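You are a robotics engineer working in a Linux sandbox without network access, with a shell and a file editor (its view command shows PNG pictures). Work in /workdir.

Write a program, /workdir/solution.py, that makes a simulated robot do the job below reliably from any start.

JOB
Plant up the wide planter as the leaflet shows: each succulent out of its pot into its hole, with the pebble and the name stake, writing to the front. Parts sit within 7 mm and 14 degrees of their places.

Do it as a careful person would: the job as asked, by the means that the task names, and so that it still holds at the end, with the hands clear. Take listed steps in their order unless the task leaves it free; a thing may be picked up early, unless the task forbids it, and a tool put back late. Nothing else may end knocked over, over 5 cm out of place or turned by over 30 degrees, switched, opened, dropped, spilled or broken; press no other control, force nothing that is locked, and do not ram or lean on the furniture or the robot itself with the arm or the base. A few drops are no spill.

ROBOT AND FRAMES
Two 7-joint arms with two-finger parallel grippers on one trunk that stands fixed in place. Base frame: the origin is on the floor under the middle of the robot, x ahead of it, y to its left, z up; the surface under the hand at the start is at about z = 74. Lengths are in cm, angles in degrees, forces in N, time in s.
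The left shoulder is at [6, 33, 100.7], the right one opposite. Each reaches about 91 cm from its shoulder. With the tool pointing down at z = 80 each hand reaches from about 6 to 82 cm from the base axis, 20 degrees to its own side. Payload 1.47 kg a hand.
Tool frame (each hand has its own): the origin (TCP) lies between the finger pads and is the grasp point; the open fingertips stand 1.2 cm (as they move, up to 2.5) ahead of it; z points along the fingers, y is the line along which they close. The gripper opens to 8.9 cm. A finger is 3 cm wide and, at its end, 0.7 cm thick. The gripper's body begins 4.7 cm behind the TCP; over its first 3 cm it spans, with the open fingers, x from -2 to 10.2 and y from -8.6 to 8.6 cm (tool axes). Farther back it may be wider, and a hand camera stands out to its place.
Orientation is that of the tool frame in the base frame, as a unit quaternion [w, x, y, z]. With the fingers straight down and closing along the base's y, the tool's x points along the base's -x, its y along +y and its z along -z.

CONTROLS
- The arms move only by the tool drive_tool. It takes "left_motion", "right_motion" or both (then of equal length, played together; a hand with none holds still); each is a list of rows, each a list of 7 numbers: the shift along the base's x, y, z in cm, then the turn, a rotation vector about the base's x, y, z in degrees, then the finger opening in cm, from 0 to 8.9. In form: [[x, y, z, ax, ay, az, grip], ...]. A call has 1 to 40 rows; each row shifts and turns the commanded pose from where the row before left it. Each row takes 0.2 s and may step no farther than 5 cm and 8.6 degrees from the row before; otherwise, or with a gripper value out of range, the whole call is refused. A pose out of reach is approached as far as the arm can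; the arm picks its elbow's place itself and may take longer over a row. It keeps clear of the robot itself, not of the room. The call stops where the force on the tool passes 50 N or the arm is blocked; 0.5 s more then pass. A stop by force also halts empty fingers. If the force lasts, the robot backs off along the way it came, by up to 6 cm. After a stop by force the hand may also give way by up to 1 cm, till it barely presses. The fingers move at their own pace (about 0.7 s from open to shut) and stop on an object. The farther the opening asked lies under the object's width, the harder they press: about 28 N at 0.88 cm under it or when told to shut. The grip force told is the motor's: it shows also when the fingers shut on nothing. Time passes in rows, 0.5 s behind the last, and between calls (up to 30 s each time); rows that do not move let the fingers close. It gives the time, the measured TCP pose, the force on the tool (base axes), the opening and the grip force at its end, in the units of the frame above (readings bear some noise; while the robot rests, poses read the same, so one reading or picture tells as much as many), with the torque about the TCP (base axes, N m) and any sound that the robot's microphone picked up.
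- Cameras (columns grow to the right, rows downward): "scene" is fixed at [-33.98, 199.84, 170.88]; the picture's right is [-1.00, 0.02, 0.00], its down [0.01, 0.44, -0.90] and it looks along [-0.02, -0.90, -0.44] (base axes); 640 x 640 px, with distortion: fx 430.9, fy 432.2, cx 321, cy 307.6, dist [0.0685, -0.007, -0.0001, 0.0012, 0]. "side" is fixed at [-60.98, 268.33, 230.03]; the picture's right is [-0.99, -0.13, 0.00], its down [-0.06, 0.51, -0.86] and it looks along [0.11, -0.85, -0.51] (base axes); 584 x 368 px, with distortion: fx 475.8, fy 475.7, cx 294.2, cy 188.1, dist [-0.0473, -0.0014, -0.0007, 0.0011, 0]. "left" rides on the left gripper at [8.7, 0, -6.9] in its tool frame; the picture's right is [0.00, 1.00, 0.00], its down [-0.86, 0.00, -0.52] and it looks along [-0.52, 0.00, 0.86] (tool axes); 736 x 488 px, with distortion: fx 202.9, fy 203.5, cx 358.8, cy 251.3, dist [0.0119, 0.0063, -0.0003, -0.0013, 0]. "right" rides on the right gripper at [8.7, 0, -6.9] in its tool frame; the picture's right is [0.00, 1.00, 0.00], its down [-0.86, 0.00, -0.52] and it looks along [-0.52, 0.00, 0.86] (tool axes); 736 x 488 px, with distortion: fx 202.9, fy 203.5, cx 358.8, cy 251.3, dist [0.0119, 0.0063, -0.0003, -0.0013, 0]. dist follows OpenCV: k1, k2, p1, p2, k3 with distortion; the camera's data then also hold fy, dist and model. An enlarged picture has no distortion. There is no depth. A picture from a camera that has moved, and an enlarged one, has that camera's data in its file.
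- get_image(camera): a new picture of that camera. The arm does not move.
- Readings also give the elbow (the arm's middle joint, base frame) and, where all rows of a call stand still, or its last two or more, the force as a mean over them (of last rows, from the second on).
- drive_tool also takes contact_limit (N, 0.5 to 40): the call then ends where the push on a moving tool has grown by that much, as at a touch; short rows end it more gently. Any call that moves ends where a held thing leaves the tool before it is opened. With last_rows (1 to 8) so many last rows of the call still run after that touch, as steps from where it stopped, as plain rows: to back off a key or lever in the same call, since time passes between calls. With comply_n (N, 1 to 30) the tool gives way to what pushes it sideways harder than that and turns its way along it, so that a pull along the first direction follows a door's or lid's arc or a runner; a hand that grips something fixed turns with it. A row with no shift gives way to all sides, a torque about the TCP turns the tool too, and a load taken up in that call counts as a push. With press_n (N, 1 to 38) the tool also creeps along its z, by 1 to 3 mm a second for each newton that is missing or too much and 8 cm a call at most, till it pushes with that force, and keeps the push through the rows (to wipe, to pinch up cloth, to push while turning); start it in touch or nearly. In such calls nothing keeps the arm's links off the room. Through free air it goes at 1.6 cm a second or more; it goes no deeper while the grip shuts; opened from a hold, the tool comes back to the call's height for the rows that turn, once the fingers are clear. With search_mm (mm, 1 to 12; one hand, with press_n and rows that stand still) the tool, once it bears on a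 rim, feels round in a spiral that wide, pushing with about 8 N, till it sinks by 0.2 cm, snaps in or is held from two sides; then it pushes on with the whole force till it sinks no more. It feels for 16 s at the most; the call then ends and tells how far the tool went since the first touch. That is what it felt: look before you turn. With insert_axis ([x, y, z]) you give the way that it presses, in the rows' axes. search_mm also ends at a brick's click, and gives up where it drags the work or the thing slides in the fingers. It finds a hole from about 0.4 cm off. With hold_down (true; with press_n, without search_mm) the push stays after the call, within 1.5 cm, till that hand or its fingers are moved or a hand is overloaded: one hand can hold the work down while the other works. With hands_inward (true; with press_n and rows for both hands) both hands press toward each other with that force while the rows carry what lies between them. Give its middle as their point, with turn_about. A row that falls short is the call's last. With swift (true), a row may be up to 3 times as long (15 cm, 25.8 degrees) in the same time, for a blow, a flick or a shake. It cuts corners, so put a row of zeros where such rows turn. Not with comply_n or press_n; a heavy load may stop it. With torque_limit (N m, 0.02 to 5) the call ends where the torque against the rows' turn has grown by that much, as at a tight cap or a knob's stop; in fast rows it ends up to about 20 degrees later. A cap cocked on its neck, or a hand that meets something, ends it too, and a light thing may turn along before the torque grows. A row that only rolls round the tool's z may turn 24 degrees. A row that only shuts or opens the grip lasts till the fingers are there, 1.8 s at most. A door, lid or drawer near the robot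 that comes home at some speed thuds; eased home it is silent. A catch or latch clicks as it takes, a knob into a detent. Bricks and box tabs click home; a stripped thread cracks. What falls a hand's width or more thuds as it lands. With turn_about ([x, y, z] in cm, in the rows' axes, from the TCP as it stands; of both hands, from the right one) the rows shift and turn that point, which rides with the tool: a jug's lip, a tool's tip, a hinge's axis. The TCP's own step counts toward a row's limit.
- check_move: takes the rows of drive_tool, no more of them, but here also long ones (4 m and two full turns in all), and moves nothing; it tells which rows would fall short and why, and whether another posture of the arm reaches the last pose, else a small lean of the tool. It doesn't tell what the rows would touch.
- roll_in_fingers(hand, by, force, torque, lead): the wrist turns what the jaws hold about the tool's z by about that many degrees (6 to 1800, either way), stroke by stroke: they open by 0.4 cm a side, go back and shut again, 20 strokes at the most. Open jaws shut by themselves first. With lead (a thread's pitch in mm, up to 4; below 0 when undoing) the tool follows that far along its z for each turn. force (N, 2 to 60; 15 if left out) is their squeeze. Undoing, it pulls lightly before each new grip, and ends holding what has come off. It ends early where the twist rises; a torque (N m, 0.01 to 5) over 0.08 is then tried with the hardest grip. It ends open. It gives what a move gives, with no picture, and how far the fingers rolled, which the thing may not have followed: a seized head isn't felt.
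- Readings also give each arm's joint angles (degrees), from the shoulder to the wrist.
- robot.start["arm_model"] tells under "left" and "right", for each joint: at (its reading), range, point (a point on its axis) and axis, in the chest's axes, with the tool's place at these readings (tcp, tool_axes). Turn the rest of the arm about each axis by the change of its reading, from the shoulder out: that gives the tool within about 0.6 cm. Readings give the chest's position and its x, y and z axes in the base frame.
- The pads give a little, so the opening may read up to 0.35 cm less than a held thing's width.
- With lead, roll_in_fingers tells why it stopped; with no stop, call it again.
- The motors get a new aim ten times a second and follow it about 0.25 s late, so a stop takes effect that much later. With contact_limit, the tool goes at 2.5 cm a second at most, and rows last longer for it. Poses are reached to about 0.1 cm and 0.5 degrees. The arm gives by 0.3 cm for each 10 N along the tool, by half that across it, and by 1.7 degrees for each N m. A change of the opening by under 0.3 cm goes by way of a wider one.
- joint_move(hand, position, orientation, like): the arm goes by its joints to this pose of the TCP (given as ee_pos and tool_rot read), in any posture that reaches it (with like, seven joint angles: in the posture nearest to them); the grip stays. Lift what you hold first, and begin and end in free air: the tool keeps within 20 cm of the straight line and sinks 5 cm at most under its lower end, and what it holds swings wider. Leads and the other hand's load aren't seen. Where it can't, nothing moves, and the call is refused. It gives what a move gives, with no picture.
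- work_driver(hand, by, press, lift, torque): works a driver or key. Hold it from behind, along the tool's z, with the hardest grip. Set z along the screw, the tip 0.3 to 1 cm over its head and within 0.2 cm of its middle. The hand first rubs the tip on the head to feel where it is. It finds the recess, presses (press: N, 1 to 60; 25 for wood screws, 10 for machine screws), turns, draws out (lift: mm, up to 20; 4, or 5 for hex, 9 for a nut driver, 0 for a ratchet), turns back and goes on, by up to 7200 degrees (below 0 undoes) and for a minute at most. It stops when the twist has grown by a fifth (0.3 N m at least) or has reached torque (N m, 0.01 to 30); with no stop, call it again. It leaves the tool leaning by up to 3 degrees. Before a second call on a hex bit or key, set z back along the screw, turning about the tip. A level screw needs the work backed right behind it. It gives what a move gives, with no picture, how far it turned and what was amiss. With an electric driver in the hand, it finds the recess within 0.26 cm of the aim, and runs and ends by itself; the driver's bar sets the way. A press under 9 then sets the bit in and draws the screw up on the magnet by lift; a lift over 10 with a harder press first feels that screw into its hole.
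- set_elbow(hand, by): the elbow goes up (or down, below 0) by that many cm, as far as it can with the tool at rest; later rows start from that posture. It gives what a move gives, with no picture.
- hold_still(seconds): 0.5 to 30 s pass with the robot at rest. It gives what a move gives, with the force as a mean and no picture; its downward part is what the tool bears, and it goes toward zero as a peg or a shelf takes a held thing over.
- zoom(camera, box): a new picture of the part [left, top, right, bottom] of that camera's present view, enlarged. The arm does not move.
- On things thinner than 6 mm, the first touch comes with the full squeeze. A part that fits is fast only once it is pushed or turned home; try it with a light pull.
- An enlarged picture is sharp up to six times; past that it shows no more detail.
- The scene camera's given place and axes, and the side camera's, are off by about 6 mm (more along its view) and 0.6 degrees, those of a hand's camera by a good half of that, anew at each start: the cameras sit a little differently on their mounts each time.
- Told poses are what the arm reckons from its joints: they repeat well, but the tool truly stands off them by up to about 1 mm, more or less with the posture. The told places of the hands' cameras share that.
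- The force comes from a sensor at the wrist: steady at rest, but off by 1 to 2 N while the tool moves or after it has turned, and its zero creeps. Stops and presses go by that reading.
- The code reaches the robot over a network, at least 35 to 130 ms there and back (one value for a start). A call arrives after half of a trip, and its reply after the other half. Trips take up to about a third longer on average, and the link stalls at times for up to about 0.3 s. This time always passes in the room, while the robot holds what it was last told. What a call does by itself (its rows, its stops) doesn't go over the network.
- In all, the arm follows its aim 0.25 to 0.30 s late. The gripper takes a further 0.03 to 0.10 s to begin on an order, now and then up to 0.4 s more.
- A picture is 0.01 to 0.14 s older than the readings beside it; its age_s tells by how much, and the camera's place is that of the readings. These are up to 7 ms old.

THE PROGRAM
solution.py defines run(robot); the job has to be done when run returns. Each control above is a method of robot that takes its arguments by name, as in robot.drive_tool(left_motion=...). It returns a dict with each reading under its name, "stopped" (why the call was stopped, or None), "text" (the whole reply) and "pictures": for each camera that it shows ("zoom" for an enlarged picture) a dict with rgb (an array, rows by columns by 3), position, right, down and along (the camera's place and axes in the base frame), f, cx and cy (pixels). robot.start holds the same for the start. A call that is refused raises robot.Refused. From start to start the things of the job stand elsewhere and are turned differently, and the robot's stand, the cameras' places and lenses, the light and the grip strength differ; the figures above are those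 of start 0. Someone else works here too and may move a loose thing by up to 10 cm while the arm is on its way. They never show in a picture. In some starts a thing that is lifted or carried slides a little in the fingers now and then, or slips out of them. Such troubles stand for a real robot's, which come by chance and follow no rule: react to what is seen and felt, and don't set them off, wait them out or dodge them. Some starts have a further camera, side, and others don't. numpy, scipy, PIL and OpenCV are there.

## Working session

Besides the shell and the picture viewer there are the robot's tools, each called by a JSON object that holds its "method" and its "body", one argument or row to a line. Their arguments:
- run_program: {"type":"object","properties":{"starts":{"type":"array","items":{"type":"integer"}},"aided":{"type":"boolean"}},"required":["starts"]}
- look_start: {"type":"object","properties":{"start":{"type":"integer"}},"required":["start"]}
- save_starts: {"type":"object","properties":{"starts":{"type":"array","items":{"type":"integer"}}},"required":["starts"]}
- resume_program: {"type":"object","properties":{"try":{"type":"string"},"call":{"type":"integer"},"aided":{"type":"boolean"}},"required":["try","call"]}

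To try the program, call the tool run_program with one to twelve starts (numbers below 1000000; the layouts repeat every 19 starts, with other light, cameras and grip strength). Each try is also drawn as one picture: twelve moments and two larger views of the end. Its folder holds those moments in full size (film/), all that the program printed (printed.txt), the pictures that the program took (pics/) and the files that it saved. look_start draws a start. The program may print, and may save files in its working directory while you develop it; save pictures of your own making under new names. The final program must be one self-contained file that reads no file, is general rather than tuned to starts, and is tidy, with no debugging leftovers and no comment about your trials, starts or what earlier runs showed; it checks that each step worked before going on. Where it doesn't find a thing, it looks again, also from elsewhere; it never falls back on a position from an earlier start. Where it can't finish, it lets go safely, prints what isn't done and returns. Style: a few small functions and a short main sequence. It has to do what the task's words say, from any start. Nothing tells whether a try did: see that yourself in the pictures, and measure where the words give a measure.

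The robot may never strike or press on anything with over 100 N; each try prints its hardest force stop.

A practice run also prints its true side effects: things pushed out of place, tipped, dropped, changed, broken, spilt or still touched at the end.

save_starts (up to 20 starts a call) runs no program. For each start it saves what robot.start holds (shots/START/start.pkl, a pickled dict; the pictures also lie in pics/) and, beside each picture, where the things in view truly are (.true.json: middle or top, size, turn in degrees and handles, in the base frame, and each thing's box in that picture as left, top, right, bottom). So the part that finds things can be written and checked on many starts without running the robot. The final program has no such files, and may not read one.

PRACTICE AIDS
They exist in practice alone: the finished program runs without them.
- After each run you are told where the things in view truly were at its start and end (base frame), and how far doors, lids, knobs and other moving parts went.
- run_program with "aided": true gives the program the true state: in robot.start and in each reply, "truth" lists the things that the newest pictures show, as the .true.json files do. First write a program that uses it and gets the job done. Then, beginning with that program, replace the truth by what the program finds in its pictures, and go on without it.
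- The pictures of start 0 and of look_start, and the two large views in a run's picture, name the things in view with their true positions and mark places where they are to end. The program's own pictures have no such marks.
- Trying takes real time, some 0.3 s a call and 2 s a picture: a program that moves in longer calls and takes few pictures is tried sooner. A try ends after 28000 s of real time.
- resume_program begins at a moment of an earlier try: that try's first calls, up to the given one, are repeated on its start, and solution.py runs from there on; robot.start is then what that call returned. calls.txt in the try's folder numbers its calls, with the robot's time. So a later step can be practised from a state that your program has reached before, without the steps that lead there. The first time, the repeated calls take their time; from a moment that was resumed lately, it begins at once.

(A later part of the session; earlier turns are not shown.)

View /tmp/m.png

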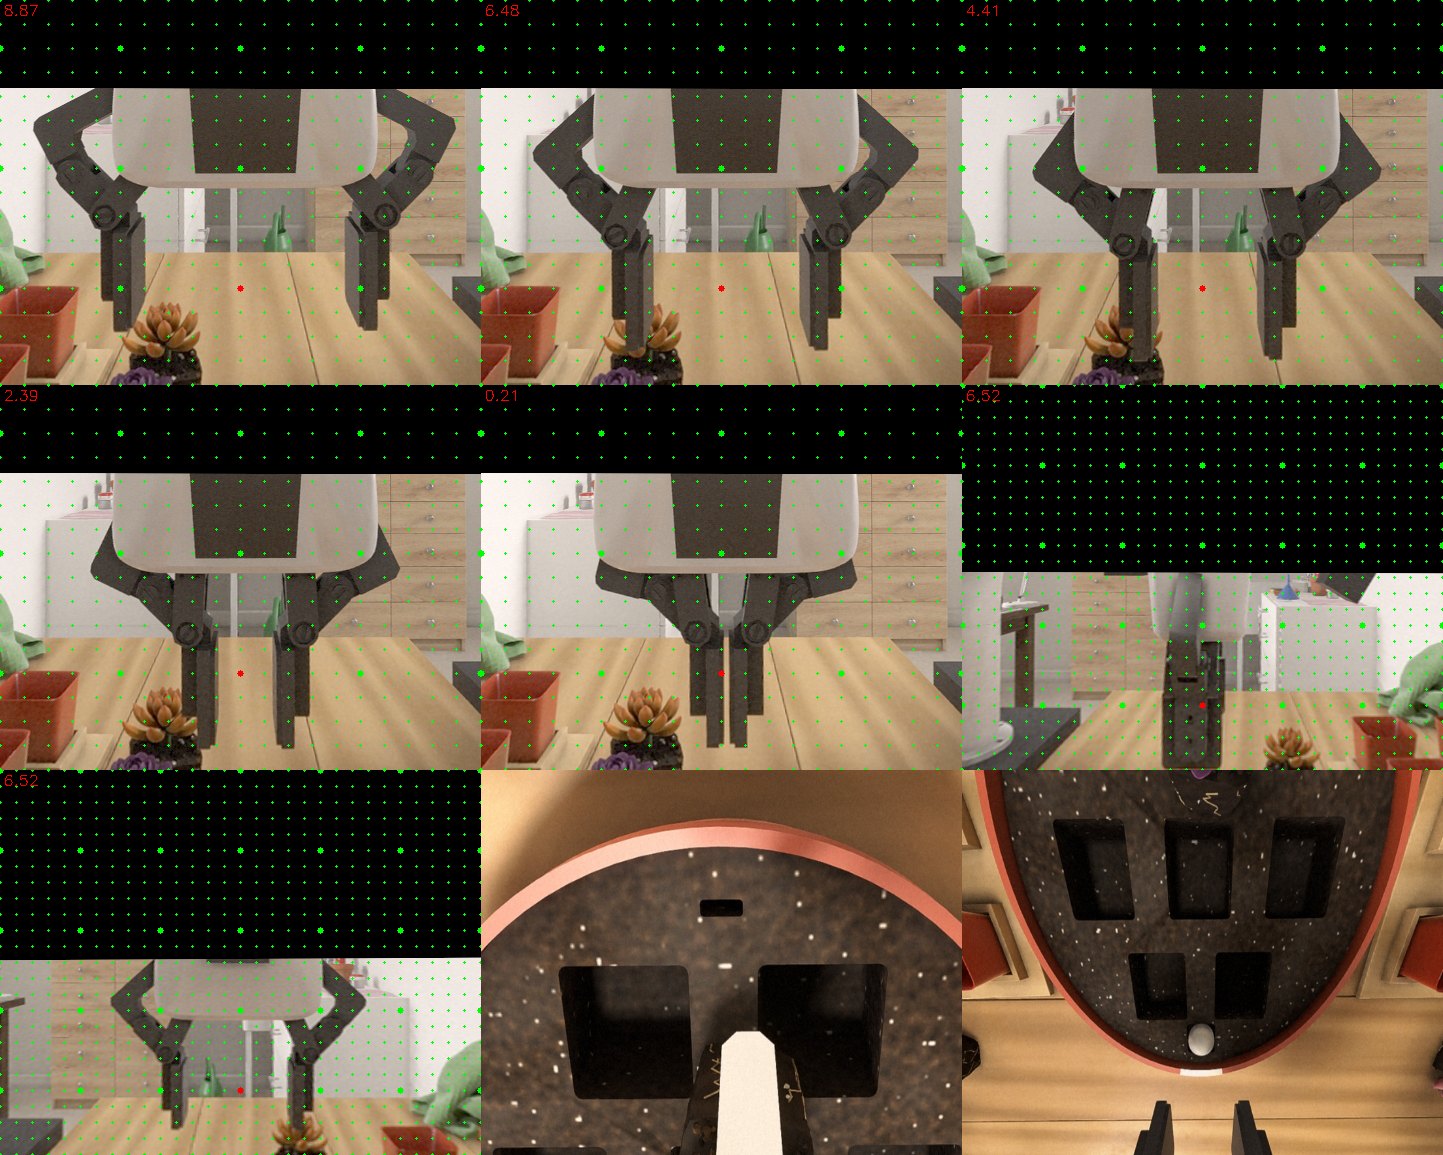

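```bash
cd /workdir; cat w/src/a_core.py w/src/b_arm.py w/collect.py > solution.py
```

```text
(no output)
```

{"method": "run_program", "body": {
  "starts": [0,1,2,4,6,7,8,11,12,13],
  "aided": true
}}

```text
start 0: the program ran to its end; ended at 181 s after 100 calls; force stops 0; side effects: none; picture: runs/007_start0/film.png
truly, at the start (base frame, cm): white ghost plant middle [64.2, 24.8, 79.4], turned -89.0 degrees; coppertone sedum middle [45.3, 19.5, 78.2], turned -105.0 degrees; purple aeonium middle [45.6, 11.9, 78.2], turned -94.0 degrees; dwarf aloe middle [72.9, 19.7, 78.6], turned 90.0 degrees; pink echeveria middle [43.6, -40.2, 76.4], turned -83.0 degrees; blue chalk senecio middle [63.9, -38.6, 79.7], turned -90.0 degrees; golden sedum middle [60.5, -46.1, 79.1], turned 161.0 degrees; name stake middle [55.2, -44.5, 79.7], turned -90.0 degrees; river pebble middle [55.0, -38.0, 76.0], turned -90.0 degrees; golden sedum nursery pot middle [55.0, -29.5, 77.8], turned -90.0 degrees; blue chalk senecio nursery pot middle [64.0, -38.5, 77.8], turned -90.0 degrees; three-pot board middle [59.5, -36.5, 75.7], turned -90.0 degrees; pink echeveria nursery pot middle [64.0, -29.5, 77.8], turned -90.0 degrees; dwarf aloe nursery pot middle [55.4, 15.5, 77.8], turned -89.0 degrees; wide planter middle [59.5, -6.5, 77.9], turned -90.0 degrees; purple aeonium nursery pot middle [55.3, 24.5, 77.8], turned -89.0 degrees
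truly, at the end (base frame, cm): white ghost plant middle [64.2, 24.8, 79.4], turned -89.0 degrees; coppertone sedum middle [45.3, 19.5, 78.2], turned -105.0 degrees; purple aeonium middle [45.6, 11.9, 78.2], turned -94.0 degrees; dwarf aloe middle [72.9, 19.7, 78.6], turned 90.0 degrees; pink echeveria middle [43.6, -40.2, 76.4], turned -83.0 degrees; blue chalk senecio middle [63.9, -38.6, 79.7], turned -90.0 degrees; golden sedum middle [60.5, -46.1, 79.1], turned 161.0 degrees; name stake middle [55.2, -44.5, 79.7], turned -90.0 degrees; river pebble middle [55.0, -38.0, 76.0], turned -90.0 degrees; golden sedum nursery pot middle [55.0, -29.5, 77.8], turned -90.0 degrees; purple aeonium nursery pot middle [55.3, 24.5, 77.8], turned -89.0 degrees; three-pot board middle [59.5, -36.5, 75.7], turned -90.0 degrees; dwarf aloe nursery pot middle [55.4, 15.5, 77.8], turned -89.0 degrees; pink echeveria nursery pot middle [64.0, -29.5, 77.8], turned -90.0 degrees; blue chalk senecio nursery pot middle [64.0, -38.5, 77.8], turned -90.0 degrees; white ghost plant nursery pot middle [64.2, 24.7, 77.8], turned -89.0 degrees

start 1: the program ran to its end; ended at 176 s after 100 calls; force stops 0; side effects: none; picture: runs/007_start1/film.png
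truly, at the start (base frame, cm): white ghost plant middle [63.1, 34.7, 79.4], turned -91.0 degrees; coppertone sedum middle [71.3, 30.2, 78.2], turned -180.0 degrees; purple aeonium middle [52.3, 44.1, 78.2], turned 83.0 degrees; dwarf aloe middle [43.1, 18.6, 76.1], turned -62.0 degrees; pink echeveria middle [44.4, -30.8, 76.2], turned 14.0 degrees; blue chalk senecio middle [61.0, -42.1, 78.5], turned 28.0 degrees; golden sedum middle [73.0, -22.0, 78.2], turned 20.0 degrees; name stake middle [55.2, -34.5, 79.7], turned -90.0 degrees; river pebble middle [55.0, -28.0, 76.0], turned -90.0 degrees; dwarf aloe nursery pot middle [54.0, 25.7, 77.8], turned -91.0 degrees; golden sedum nursery pot middle [55.0, -19.5, 77.8], turned -90.0 degrees; purple aeonium nursery pot middle [54.2, 34.7, 77.8], turned -91.0 degrees; coppertone sedum nursery pot middle [63.0, 25.5, 77.8], turned -91.0 degrees; four-pot board middle [58.6, 30.1, 75.1], turned -91.0 degrees; wide planter middle [59.5, 3.5, 77.9], turned -90.0 degrees; pink echeveria nursery pot middle [64.0, -19.5, 77.8], turned -90.0 degrees
truly, at the end (base frame, cm): white ghost plant middle [63.1, 34.7, 79.4], turned -91.0 degrees; coppertone sedum middle [71.3, 30.2, 78.2], turned -180.0 degrees; purple aeonium middle [52.3, 44.1, 78.2], turned 83.0 degrees; dwarf aloe middle [43.1, 18.6, 76.1], turned -62.0 degrees; pink echeveria middle [44.4, -30.8, 76.2], turned 14.0 degrees; blue chalk senecio middle [61.0, -42.1, 78.5], turned 28.0 degrees; golden sedum middle [73.0, -22.0, 78.2], turned 20.0 degrees; name stake middle [55.2, -34.5, 79.7], turned -90.0 degrees; river pebble middle [55.0, -28.0, 76.0], turned -90.0 degrees; purple aeonium nursery pot middle [54.2, 34.7, 77.8], turned -91.0 degrees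; dwarf aloe nursery pot middle [54.0, 25.7, 77.8], turned -91.0 degrees; golden sedum nursery pot middle [55.0, -19.5, 77.8], turned -90.0 degrees; four-pot board middle [58.6, 30.1, 75.1], turned -91.0 degrees; three-pot board middle [59.5, -26.5, 75.7], turned -90.0 degrees; white ghost plant nursery pot middle [63.2, 34.5, 77.8], turned -91.0 degrees; coppertone sedum nursery pot middle [63.0, 25.5, 77.8], turned -91.0 degrees
drive_tool ['pink echeveria'] stopped in row 9 (right hand): the arm was blocked (forearm on something outside); the commanded pose is now the measured one []
drive_tool ['pink echeveria'] stopped in row 7 (right hand): the arm was blocked; the commanded pose is now the measured one []

start 2: the program ran to its end; ended at 185 s after 100 calls; force stops 0; side effects: pressed on wallx+ with the arm or base; picture: runs/007_start2/film.png
truly, at the start (base frame, cm): white ghost plant middle [64.0, 35.7, 79.4], turned -90.0 degrees; coppertone sedum middle [73.1, 32.9, 78.2], turned 146.0 degrees; purple aeonium middle [54.5, 46.6, 76.3], turned 98.0 degrees; dwarf aloe middle [47.9, 32.4, 78.6], turned -160.0 degrees; pink echeveria middle [48.2, -36.8, 78.2], turned -105.0 degrees; blue chalk senecio middle [47.8, -28.0, 78.5], turned 93.0 degrees; golden sedum middle [66.2, -36.1, 79.1], turned 41.0 degrees; name stake middle [55.2, -34.5, 79.7], turned -90.0 degrees; river pebble middle [55.0, -28.0, 76.0], turned -90.0 degrees; dwarf aloe nursery pot middle [55.0, 26.5, 77.8], turned -90.0 degrees; wide planter middle [59.5, 3.5, 77.9], turned -90.0 degrees; golden sedum nursery pot middle [55.0, -19.5, 77.8], turned -90.0 degrees; coppertone sedum nursery pot middle [64.0, 26.5, 77.8], turned -90.0 degrees; purple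 aeonium nursery pot middle [55.0, 35.5, 77.8], turned -90.0 degrees; four-pot board middle [59.5, 31.0, 75.1], turned -90.0 degrees; pink echeveria nursery pot middle [64.0, -19.5, 77.8], turned -90.0 degrees
truly, at the end (base frame, cm): white ghost plant middle [64.0, 35.7, 79.4], turned -90.0 degrees; coppertone sedum middle [73.1, 32.9, 78.2], turned 146.0 degrees; purple aeonium middle [54.5, 46.6, 76.3], turned 98.0 degrees; dwarf aloe middle [47.9, 32.4, 78.6], turned -160.0 degrees; pink echeveria middle [48.2, -36.8, 78.2], turned -105.0 degrees; blue chalk senecio middle [47.8, -28.0, 78.5], turned 93.0 degrees; golden sedum middle [66.2, -36.1, 79.1], turned 41.0 degrees; name stake middle [55.2, -34.5, 79.7], turned -90.0 degrees; river pebble middle [55.0, -28.0, 76.0], turned -90.0 degrees; purple aeonium nursery pot middle [55.0, 35.5, 77.8], turned -90.0 degrees; dwarf aloe nursery pot middle [55.0, 26.5, 77.8], turned -90.0 degrees; golden sedum nursery pot middle [55.0, -19.5, 77.8], turned -90.0 degrees; four-pot board middle [59.5, 31.0, 75.1], turned -90.0 degrees; three-pot board middle [59.5, -26.5, 75.7], turned -90.0 degrees; white ghost plant nursery pot middle [64.0, 35.5, 77.8], turned -90.0 degrees; blue chalk senecio nursery pot middle [64.0, -28.5, 77.8], turned -90.0 degrees
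drive_tool ['pink echeveria'] stopped in row 10 (right hand): the arm was blocked (forearm on something outside); the commanded pose is now the measured one []
drive_tool ['blue chalk senecio'] stopped in row 18 (right hand): the arm was blocked (forearm on something outside); the commanded pose is now the measured one []

start 4: the program ran to its end; ended at 192 s after 101 calls; force stops 0; side effects: none; picture: runs/007_start4/film.png
truly, at the start (base frame, cm): white ghost plant middle [69.0, 30.7, 79.4], turned -90.0 degrees; coppertone sedum middle [57.5, 39.5, 78.2], turned -40.0 degrees; purple aeonium middle [51.2, 25.5, 78.2], turned -8.0 degrees; dwarf aloe middle [75.6, 21.3, 78.6], turned 80.0 degrees; pink echeveria middle [69.2, -24.3, 79.4], turned -90.0 degrees; blue chalk senecio middle [52.9, -28.6, 78.5], turned 20.0 degrees; golden sedum middle [78.2, -30.6, 78.2], turned 89.0 degrees; name stake middle [60.2, -39.5, 79.7], turned -90.0 degrees; river pebble middle [60.0, -33.0, 76.0], turned -90.0 degrees; golden sedum nursery pot middle [60.0, -24.5, 77.8], turned -90.0 degrees; pink echeveria nursery pot middle [69.0, -24.5, 77.8], turned -90.0 degrees; blue chalk senecio nursery pot middle [69.0, -33.5, 77.8], turned -90.0 degrees; three-pot board middle [64.5, -31.5, 75.7], turned -90.0 degrees; wide planter middle [64.5, -1.5, 77.9], turned -90.0 degrees; greenhouse roof board middle [60.0, -30.5, 56.3], turned -90.0 degrees
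truly, at the end (base frame, cm): white ghost plant middle [69.0, 30.7, 79.4], turned -90.0 degrees; coppertone sedum middle [57.5, 39.5, 78.2], turned -40.0 degrees; purple aeonium middle [51.2, 25.5, 78.2], turned -8.0 degrees; dwarf aloe middle [75.6, 21.3, 78.6], turned 80.0 degrees; pink echeveria middle [69.2, -24.3, 79.4], turned -90.0 degrees; blue chalk senecio middle [52.9, -28.6, 78.5], turned 20.0 degrees; golden sedum middle [78.2, -30.6, 78.2], turned 89.0 degrees; name stake middle [60.2, -39.5, 79.7], turned -90.0 degrees; river pebble middle [60.0, -33.0, 76.0], turned -90.0 degrees; purple aeonium nursery pot middle [60.0, 30.5, 77.8], turned -90.0 degrees; golden sedum nursery pot middle [60.0, -24.5, 77.8], turned -90.0 degrees; dwarf aloe nursery pot middle [60.0, 21.5, 77.8], turned -90.0 degrees; three-pot board middle [64.5, -31.5, 75.7], turned -90.0 degrees; four-pot board middle [64.5, 26.0, 75.1], turned -90.0 degrees; blue chalk senecio nursery pot middle [69.0, -33.5, 77.8], turned -90.0 degrees; white ghost plant nursery pot middle [69.0, 30.5, 77.8], turned -90.0 degrees
joint_move ['home'] None []

start 6: the program crashed; ended at 12 s after 4 calls; force stops 0; side effects: none; picture: runs/007_start6/film.png
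truly, at the start (base frame, cm): white ghost plant middle [72.6, 40.7, 79.4], turned -88.0 degrees; coppertone sedum middle [73.2, 31.6, 79.4], turned -88.0 degrees; purple aeonium middle [51.8, 42.9, 76.2], turned -2.0 degrees; dwarf aloe middle [82.5, 35.6, 78.6], turned 179.0 degrees; pink echeveria middle [55.7, -14.8, 78.2], turned -67.0 degrees; blue chalk senecio middle [57.3, -31.4, 78.5], turned 113.0 degrees; golden sedum middle [63.3, -38.4, 78.2], turned 84.0 degrees; name stake middle [66.4, -30.2, 79.7], turned -89.0 degrees; river pebble middle [66.1, -23.7, 76.0], turned -89.0 degrees; golden sedum nursery pot middle [66.0, -15.2, 77.8], turned -89.0 degrees; three-pot board middle [70.6, -22.1, 75.7], turned -89.0 degrees; blue chalk senecio nursery pot middle [75.1, -24.1, 77.8], turned -89.0 degrees; pink echeveria nursery pot middle [75.0, -15.1, 77.8], turned -89.0 degrees
truly, at the end (base frame, cm): white ghost plant middle [72.6, 40.7, 79.4], turned -88.0 degrees; coppertone sedum middle [73.2, 31.6, 79.4], turned -88.0 degrees; purple aeonium middle [51.8, 42.9, 76.2], turned -2.0 degrees; dwarf aloe middle [82.5, 35.6, 78.6], turned 179.0 degrees; pink echeveria middle [55.7, -14.8, 78.2], turned -67.0 degrees; blue chalk senecio middle [57.3, -31.4, 78.5], turned 113.0 degrees; golden sedum middle [63.3, -38.4, 78.2], turned 84.0 degrees; name stake middle [66.4, -30.2, 79.7], turned -89.0 degrees; river pebble middle [66.1, -23.7, 76.0], turned -89.0 degrees; dwarf aloe nursery pot middle [64.0, 31.2, 77.8], turned -88.0 degrees; purple aeonium nursery pot middle [63.6, 40.2, 77.8], turned -88.0 degrees; four-pot board middle [68.3, 35.9, 75.1], turned -88.0 degrees; golden sedum nursery pot middle [66.0, -15.2, 77.8], turned -89.0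 degrees; coppertone sedum nursery pot middle [72.9, 31.5, 77.8], turned -88.0 degrees; white ghost plant nursery pot middle [72.6, 40.5, 77.8], turned -88.0 degrees; three-pot board middle [70.6, -22.1, 75.7], turned -89.0 degrees
Traceback (most recent call last):
  File "solution.py", line 262, in run
    c = np.array(T['wide planter']['centre']); c[2] = 80.6
                 ~^^^^^^^^^^^^^^^^
KeyError: 'wide planter'

start 7: the program ran to its end; ended at 186 s after 100 calls; force stops 0; side effects: none; picture: runs/007_start7/film.png
truly, at the start (base frame, cm): white ghost plant middle [64.0, 35.7, 79.4], turned -90.0 degrees; coppertone sedum middle [73.9, 29.9, 78.2], turned -120.0 degrees; purple aeonium middle [46.8, 30.7, 78.2], turned 54.0 degrees; dwarf aloe middle [52.9, 19.2, 78.9], turned -12.0 degrees; pink echeveria middle [47.6, -21.8, 78.2], turned -85.0 degrees; blue chalk senecio middle [46.0, -31.8, 78.5], turned 48.0 degrees; golden sedum middle [71.6, -30.9, 78.2], turned -37.0 degrees; name stake middle [55.2, -34.5, 79.7], turned -90.0 degrees; river pebble middle [55.0, -28.0, 76.0], turned -90.0 degrees; golden sedum nursery pot middle [55.0, -19.5, 77.8], turned -90.0 degrees; pink echeveria nursery pot middle [64.0, -19.5, 77.8], turned -90.0 degrees; three-pot board middle [59.5, -26.5, 75.7], turned -90.0 degrees; blue chalk senecio nursery pot middle [64.0, -28.5, 77.8], turned -90.0 degrees; dwarf aloe nursery pot middle [55.0, 26.5, 77.8], turned -90.0 degrees; wide planter middle [59.5, 3.5, 77.9], turned -90.0 degrees; purple aeonium nursery pot middle [55.0, 35.5, 77.8], turned -90.0 degrees
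truly, at the end (base frame, cm): white ghost plant middle [64.0, 35.7, 79.4], turned -90.0 degrees; coppertone sedum middle [73.9, 29.9, 78.2], turned -120.0 degrees; purple aeonium middle [46.8, 30.7, 78.2], turned 54.0 degrees; dwarf aloe middle [52.9, 19.2, 78.9], turned -12.0 degrees; pink echeveria middle [47.6, -21.8, 78.2], turned -85.0 degrees; blue chalk senecio middle [46.0, -31.8, 78.5], turned 48.0 degrees; golden sedum middle [71.6, -30.9, 78.2], turned -37.0 degrees; name stake middle [55.2, -34.5, 79.7], turned -90.0 degrees; river pebble middle [55.0, -28.0, 76.0], turned -90.0 degrees; purple aeonium nursery pot middle [55.0, 35.5, 77.8], turned -90.0 degrees; dwarf aloe nursery pot middle [55.0, 26.5, 77.8], turned -90.0 degrees; golden sedum nursery pot middle [55.0, -19.5, 77.8], turned -90.0 degrees; four-pot board middle [59.5, 31.0, 75.1], turned -90.0 degrees; three-pot board middle [59.5, -26.5, 75.7], turned -90.0 degrees; white ghost plant nursery pot middle [64.0, 35.5, 77.8], turned -90.0 degrees; blue chalk senecio nursery pot middle [64.0, -28.5, 77.8], turned -90.0 degrees
drive_tool ['pink echeveria'] stopped in row 11 (right hand): the arm was blocked (forearm on something outside); the commanded pose is now the measured one []
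drive_tool ['blue chalk senecio'] stopped in row 12 (right hand): the arm was blocked (forearm on something outside); the commanded pose is now the measured one []

start 8: the program ran to its end; ended at 188 s after 100 calls; force stops 0; side effects: none; picture: runs/007_start8/film.png
truly, at the start (base frame, cm): white ghost plant middle [69.9, 26.7, 79.4], turned -95.0 degrees; coppertone sedum middle [71.6, 10.4, 78.2], turned -100.0 degrees; purple aeonium middle [54.3, 33.2, 78.2], turned -82.0 degrees; dwarf aloe middle [46.5, 13.4, 76.1], turned -70.0 degrees; pink echeveria middle [77.4, -42.6, 78.2], turned 82.0 degrees; blue chalk senecio middle [69.3, -54.1, 76.2], turned -161.0 degrees; golden sedum middle [48.3, -32.0, 76.2], turned 74.0 degrees; name stake middle [60.2, -44.5, 79.7], turned -90.0 degrees; river pebble middle [60.0, -38.0, 76.0], turned -90.0 degrees; dwarf aloe nursery pot middle [60.2, 18.3, 77.8], turned -95.0 degrees; purple aeonium nursery pot middle [60.9, 27.3, 77.8], turned -95.0 degrees; coppertone sedum nursery pot middle [69.1, 17.6, 77.8], turned -95.0 degrees; four-pot board middle [65.0, 22.4, 75.1], turned -95.0 degrees; golden sedum nursery pot middle [60.0, -29.5, 77.8], turned -90.0 degrees; white ghost plant nursery pot middle [69.9, 26.5, 77.8], turned -95.0 degrees; wide planter middle [64.5, -6.5, 77.9], turned -90.0 degrees
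truly, at the end (base frame, cm): white ghost plant middle [69.9, 26.7, 79.4], turned -95.0 degrees; coppertone sedum middle [71.6, 10.4, 78.2], turned -100.0 degrees; purple aeonium middle [54.3, 33.2, 78.2], turned -82.0 degrees; dwarf aloe middle [46.5, 13.4, 76.1], turned -70.0 degrees; pink echeveria middle [77.4, -42.6, 78.2], turned 82.0 degrees; blue chalk senecio middle [69.3, -54.1, 76.2], turned -161.0 degrees; golden sedum middle [48.3, -32.0, 76.2], turned 74.0 degrees; name stake middle [60.2, -44.5, 79.7], turned -90.0 degrees; river pebble middle [60.0, -38.0, 76.0], turned -90.0 degrees; golden sedum nursery pot middle [60.0, -29.5, 77.8], turned -90.0 degrees; purple aeonium nursery pot middle [60.9, 27.3, 77.8], turned -95.0 degrees; dwarf aloe nursery pot middle [60.2, 18.3, 77.8], turned -95.0 degrees; three-pot board middle [64.5, -36.5, 75.7], turned -90.0 degrees; four-pot board middle [65.0, 22.4, 75.1], turned -95.0 degrees; pink echeveria nursery pot middle [69.0, -29.5, 77.8], turned -90.0 degrees; blue chalk senecio nursery pot middle [69.0, -38.5, 77.8], turned -90.0 degrees

start 11: the program ran to its end; ended at 192 s after 100 calls; force stops 0; side effects: none; picture: runs/007_start11/film.png
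truly, at the start (base frame, cm): white ghost plant middle [69.0, 25.1, 79.4], turned -91.0 degrees; coppertone sedum middle [69.1, 16.0, 79.4], turned -91.0 degrees; purple aeonium middle [64.5, 35.3, 78.2], turned 170.0 degrees; dwarf aloe middle [60.0, 9.3, 79.0], turned -73.0 degrees; pink echeveria middle [51.0, -32.1, 78.2], turned -109.0 degrees; blue chalk senecio middle [50.1, -40.9, 78.5], turned 7.0 degrees; golden sedum middle [60.6, -22.4, 78.6], turned 1.0 degrees; name stake middle [60.2, -44.5, 79.7], turned -90.0 degrees; river pebble middle [58.6, -36.4, 76.0], turned 96.0 degrees; golden sedum nursery pot middle [60.0, -29.5, 77.8], turned -90.0 degrees; wide planter middle [64.5, -6.5, 77.9], turned -90.0 degrees; pink echeveria nursery pot middle [69.0, -29.5, 77.8], turned -90.0 degrees; three-pot board middle [64.5, -36.5, 75.7], turned -90.0 degrees
truly, at the end (base frame, cm): white ghost plant middle [69.0, 25.1, 79.4], turned -91.0 degrees; coppertone sedum middle [69.1, 16.0, 79.4], turned -91.0 degrees; purple aeonium middle [64.5, 35.3, 78.2], turned 170.0 degrees; dwarf aloe middle [60.0, 9.3, 79.0], turned -73.0 degrees; pink echeveria middle [51.0, -32.1, 78.2], turned -109.0 degrees; blue chalk senecio middle [50.1, -40.9, 78.5], turned 7.0 degrees; golden sedum middle [60.6, -22.4, 78.6], turned 1.0 degrees; name stake middle [60.2, -44.5, 79.7], turned -90.0 degrees; river pebble middle [58.6, -36.4, 76.0], turned 96.0 degrees; golden sedum nursery pot middle [60.0, -29.5, 77.8], turned -90.0 degrees; purple aeonium nursery pot middle [60.0, 25.1, 77.8], turned -91.0 degrees; dwarf aloe nursery pot middle [59.9, 16.1, 77.8], turned -91.0 degrees; three-pot board middle [64.5, -36.5, 75.7], turned -90.0 degrees; pink echeveria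 nursery pot middle [69.0, -29.5, 77.8], turned -90.0 degrees; four-pot board middle [64.4, 20.5, 75.1], turned -91.0 degrees; blue chalk senecio nursery pot middle [69.0, -38.5, 77.8], turned -90.0 degrees

start 12: the program ran to its end; ended at 182 s after 100 calls; force stops 0; side effects: none; picture: runs/007_start12/film.png
truly, at the start (base frame, cm): white ghost plant middle [74.0, 30.7, 79.4], turned -90.0 degrees; coppertone sedum middle [69.9, 39.8, 78.2], turned 0.0 degrees; purple aeonium middle [56.4, 24.9, 78.2], turned 122.0 degrees; dwarf aloe middle [65.0, 21.5, 79.8], turned -90.0 degrees; pink echeveria middle [65.0, -48.1, 78.2], turned -165.0 degrees; blue chalk senecio middle [78.6, -40.2, 79.4], turned 116.0 degrees; golden sedum middle [56.5, -30.6, 78.2], turned 167.0 degrees; name stake middle [65.5, -39.3, 79.7], turned -90.0 degrees; river pebble middle [65.3, -32.8, 76.0], turned -90.0 degrees; dwarf aloe nursery pot middle [65.0, 21.5, 77.8], turned -90.0 degrees; wide planter middle [69.5, -1.5, 77.9], turned -90.0 degrees; purple aeonium nursery pot middle [65.0, 30.5, 77.8], turned -90.0 degrees; coppertone sedum nursery pot middle [74.0, 21.5, 77.8], turned -90.0 degrees; four-pot board middle [69.5, 26.0, 75.1], turned -90.0 degrees; white ghost plant nursery pot middle [74.0, 30.5, 77.8], turned -90.0 degrees
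truly, at the end (base frame, cm): white ghost plant middle [74.0, 30.7, 79.4], turned -90.0 degrees; coppertone sedum middle [69.9, 39.8, 78.2], turned 0.0 degrees; purple aeonium middle [56.4, 24.9, 78.2], turned 122.0 degrees; dwarf aloe middle [65.0, 21.5, 79.8], turned -90.0 degrees; pink echeveria middle [65.0, -48.1, 78.2], turned -165.0 degrees; blue chalk senecio middle [78.6, -40.2, 79.4], turned 116.0 degrees; golden sedum middle [56.5, -30.6, 78.2], turned 167.0 degrees; name stake middle [65.5, -39.3, 79.7], turned -90.0 degrees; river pebble middle [65.3, -32.8, 76.0], turned -90.0 degrees; purple aeonium nursery pot middle [65.0, 30.5, 77.8], turned -90.0 degrees; golden sedum nursery pot middle [65.4, -24.3, 77.8], turned -90.0 degrees; dwarf aloe nursery pot middle [65.0, 21.5, 77.8], turned -90.0 degrees; three-pot board middle [69.9, -31.3, 75.7], turned -90.0 degrees; four-pot board middle [69.5, 26.0, 75.1], turned -90.0 degrees; white ghost plant nursery pot middle [74.0, 30.5, 77.8], turned -90.0 degrees; blue chalk senecio nursery pot middle [74.3, -33.3, 77.8], turned -90.0 degrees

start 13: the program ran to its end; ended at 187 s after 101 calls; force stops 0; side effects: none; picture: runs/007_start13/film.png
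truly, at the start (base frame, cm): white ghost plant middle [63.9, 40.8, 79.4], turned -90.0 degrees; coppertone sedum middle [71.0, 35.4, 78.2], turned 165.0 degrees; purple aeonium middle [55.1, 52.1, 76.3], turned 172.0 degrees; dwarf aloe middle [46.9, 35.7, 78.6], turned 129.0 degrees; pink echeveria middle [43.0, -32.5, 76.3], turned 80.0 degrees; blue chalk senecio middle [61.9, -37.1, 78.5], turned -56.0 degrees; golden sedum middle [46.7, -14.0, 78.2], turned 78.0 degrees; name stake middle [55.2, -29.5, 79.7], turned -90.0 degrees; river pebble middle [53.1, -24.5, 76.0], turned 174.0 degrees; golden sedum nursery pot middle [55.0, -14.5, 77.8], turned -90.0 degrees; pink echeveria nursery pot middle [64.0, -14.5, 77.8], turned -90.0 degrees; three-pot board middle [59.5, -21.5, 75.7], turned -90.0 degrees; blue chalk senecio nursery pot middle [64.0, -23.5, 77.8], turned -90.0 degrees; wide planter middle [59.5, 8.5, 77.9], turned -90.0 degrees; dwarf aloe nursery pot middle [54.9, 31.7, 77.8], turned -90.0 degrees; purple aeonium nursery pot middle [54.9, 40.7, 77.8], turned -90.0 degrees
truly, at the end (base frame, cm): white ghost plant middle [63.9, 40.8, 79.4], turned -90.0 degrees; coppertone sedum middle [71.0, 35.4, 78.2], turned 165.0 degrees; purple aeonium middle [55.1, 52.1, 76.3], turned 172.0 degrees; dwarf aloe middle [46.9, 35.7, 78.6], turned 129.0 degrees; pink echeveria middle [43.0, -32.5, 76.3], turned 80.0 degrees; blue chalk senecio middle [61.9, -37.1, 78.5], turned -56.0 degrees; golden sedum middle [46.7, -14.0, 78.2], turned 78.0 degrees; name stake middle [55.2, -29.5, 79.7], turned -90.0 degrees; river pebble middle [53.1, -24.5, 76.0], turned 174.0 degrees; dwarf aloe nursery pot middle [54.9, 31.7, 77.8], turned -90.0 degrees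; purple aeonium nursery pot middle [54.9, 40.7, 77.8], turned -90.0 degrees; four-pot board middle [59.4, 36.2, 75.1], turned -90.0 degrees; golden sedum nursery pot middle [55.0, -14.5, 77.8], turned -90.0 degrees; coppertone sedum nursery pot middle [63.9, 31.7, 77.8], turned -90.0 degrees; three-pot board middle [59.5, -21.5, 75.7], turned -90.0 degrees; white ghost plant nursery pot middle [63.9, 40.7, 77.8], turned -90.0 degrees
drive_tool ['river pebble'] stopped in row 14 (right hand): the arm was blocked (forearm on something outside); the commanded pose is now the measured one []
drive_tool ['river pebble'] stopped in row 3 (right hand): the arm was blocked; the commanded pose is now the measured one []
joint_move ['river pebble'] None []
```

```bash
cd /workdir/w; cat > fk.py <<'E'
import numpy as np,pickle
from scipy.spatial.transform import Rotation as Rot
M=pickle.load(open('/workdir/shots/0/start.pkl','rb'))['arm_model']
def fk(h,q):
    m=M[h];T=np.eye(4);P=[]
    for a,p,ax,x in zip(m['at'],m['point'],m['axis'],q):
        P.append(T[:3,:3]@p+T[:3,3]);R=Rot.from_rotvec(np.array(ax)*(x-a),degrees=True).as_matrix();A=np.eye(4);A[:3,:3]=R;A[:3,3]=p-R@p;T=T@A
    P.append(T[:3,:3]@m['tcp']+T[:3,3]);return np.array(P)+[0,0,100.7]
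E
python3 - <<'E'
from fk import *
for d in ('007_start1','007_start2','007_start13'):
    L,T=pickle.load(open(f'../runs/{d}/log.pkl','rb'));print(d,T['wide planter']['centre'][1]-64)
    for l in L:
        if l['arm']=='right' and l['tag'][:4] in (('side','pink','blue') if d!='007_start13' else ('name','rive')):
            P=fk('right',l['joints']);print(l['tag'][:5],l['tool'][:3,3].round(0),l['joints'].round(0).astype(int),np.round(l['post']),'el',P[3].round(0),'wr',P[5].round(0))
E
```

```text
007_start1 -60.5
side [ 39. -22.  98.] [ 45 -48 -22 161 -40  42 111] [ 23.  34. -93.] el [ -6. -47. 124.] wr [ 23. -29. 117.]
side [ 47. -20.  97.] [ 89 -34 -62 131 -35  60   0] [37. 51. 28.] el [ 10. -47. 126.] wr [ 38. -27. 121.]
side [ 49. -38.  97.] [ 59 -29 -58 132 -32  58  49] [ 37.  51. -25.] el [  4. -46. 128.] wr [ 38. -39. 121.]
side [ 57. -24.  99.] [ 128  -22 -109  102  -22   72   40] [ 50.  68. -25.] el [ 18. -40. 127.] wr [ 50. -28. 123.]
pink  [ 43. -25.  95.] [ 70 -36 -52 141 -32  61  10] [33. 53. 17.] el [  5. -48. 126.] wr [ 34. -30. 119.]
pink  [ 40. -28.  94.] [ 54 -39 -42 149 -31  60  31] [29. 52. -6.] el [ -0. -48. 126.] wr [ 31. -33. 118.]
pink  [ 43. -30.  93.] [ 60 -28 -52 140 -25  61  25] [34. 56. -4.] el [  4. -44. 128.] wr [ 36. -34. 118.]
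blue  [ 51. -35.  92.] [ 78 -30 -76 132 -38  51 -35] [37. 42. 65.] el [  8. -47. 127.] wr [ 40. -39. 115.]
blue  [ 49. -46.  92.] [ 44 -14 -58 135 -20  44  74] [ 36.  42. -61.] el [  6. -39. 130.] wr [ 38. -44. 115.]
blue  [ 64. -36.  93.] [ 36  31 -49  93  25  68  41] [ 53.  64. -57.] el [ 23. -26. 124.] wr [ 56. -34. 118.]
007_start2 -60.5
side [ 39. -21.  98.] [ 43 -48 -21 162 -39  40 110] [ 22.  33. -93.] el [ -6. -47. 124.] wr [ 23. -29. 116.]
side [ 47. -20.  97.] [ 86 -32 -61 132 -34  58  -1] [37. 50. 28.] el [ 10. -47. 127.] wr [ 38. -27. 120.]
side [ 49. -38.  97.] [ 58 -28 -57 132 -30  58  48] [ 37.  51. -25.] el [  4. -45. 128.] wr [ 38. -39. 120.]
side [ 57. -24.  99.] [ 69  20 -68 103  19  71  10] [ 50.  68. -24.] el [ 15. -24. 128.] wr [ 50. -24. 123.]
pink  [ 44. -28.  94.] [ 66 -35 -53 141 -33  58  -2] [33. 50. 29.] el [  4. -48. 127.] wr [ 35. -33. 118.]
pink  [ 37. -41.  92.] [ 22 -42 -35 157 -32  53  87] [ 25.  46. -64.] el [ -8. -42. 125.] wr [ 26. -41. 115.]
pink  [ 49. -31.  93.] [ 48  -7 -44 128  -6  57  52] [ 39.  56. -47.] el [  9. -35. 130.] wr [ 42. -32. 118.]
blue  [ 38. -25.  92.] [ 55 -39 -40 153 -30  54 -21] [27. 48. 46.] el [ -0. -48. 126.] wr [ 29. -31. 116.]
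blue  [ 37. -35.  92.] [ 20 -39 -22 159 -21  50  74] [ 25.  47. -60.] el [ -7. -40. 127.] wr [ 26. -36. 115.]
blue  [ 47. -23.  93.] [ 38  -7 -24 130  -3  56  46] [ 39.  56. -43.] el [  8. -34. 130.] wr [ 40. -25. 118.]
007_start13 -55.5
name  [ 44. -25.  92.] [-24 -22  34 146  21  45 -80] [31. 43. 66.] el [  1. -27. 129.] wr [ 33. -26. 115.]
name  [ 44. -36.  92.] [-57 -33  52 147  33  49  31] [ 30.  42. -59.] el [  2. -20. 127.] wr [ 33. -31. 115.]
name  [ 56. -23.  93.] [-108  -22  113  110   23   63   40] [ 47.  59. -56.] el [ 15. -22. 127.] wr [ 48. -22. 118.]
river [ 46. -22.  92.] [-100   24  118  137  -26   51    3] [35. 47. 18.] el [  9. -43. 129.] wr [ 38. -27. 116.]
river [ 46. -22.  92.] [-100   24  119  137  -26   51    6] [35. 47. 15.] el [  9. -43. 129.] wr [ 38. -27. 116.]
river [ 52. -26.  93.] [-71   6  82 122  -7  58  -1] [42. 57.  6.] el [ 12. -35. 130.] wr [ 44. -27. 118.]
```

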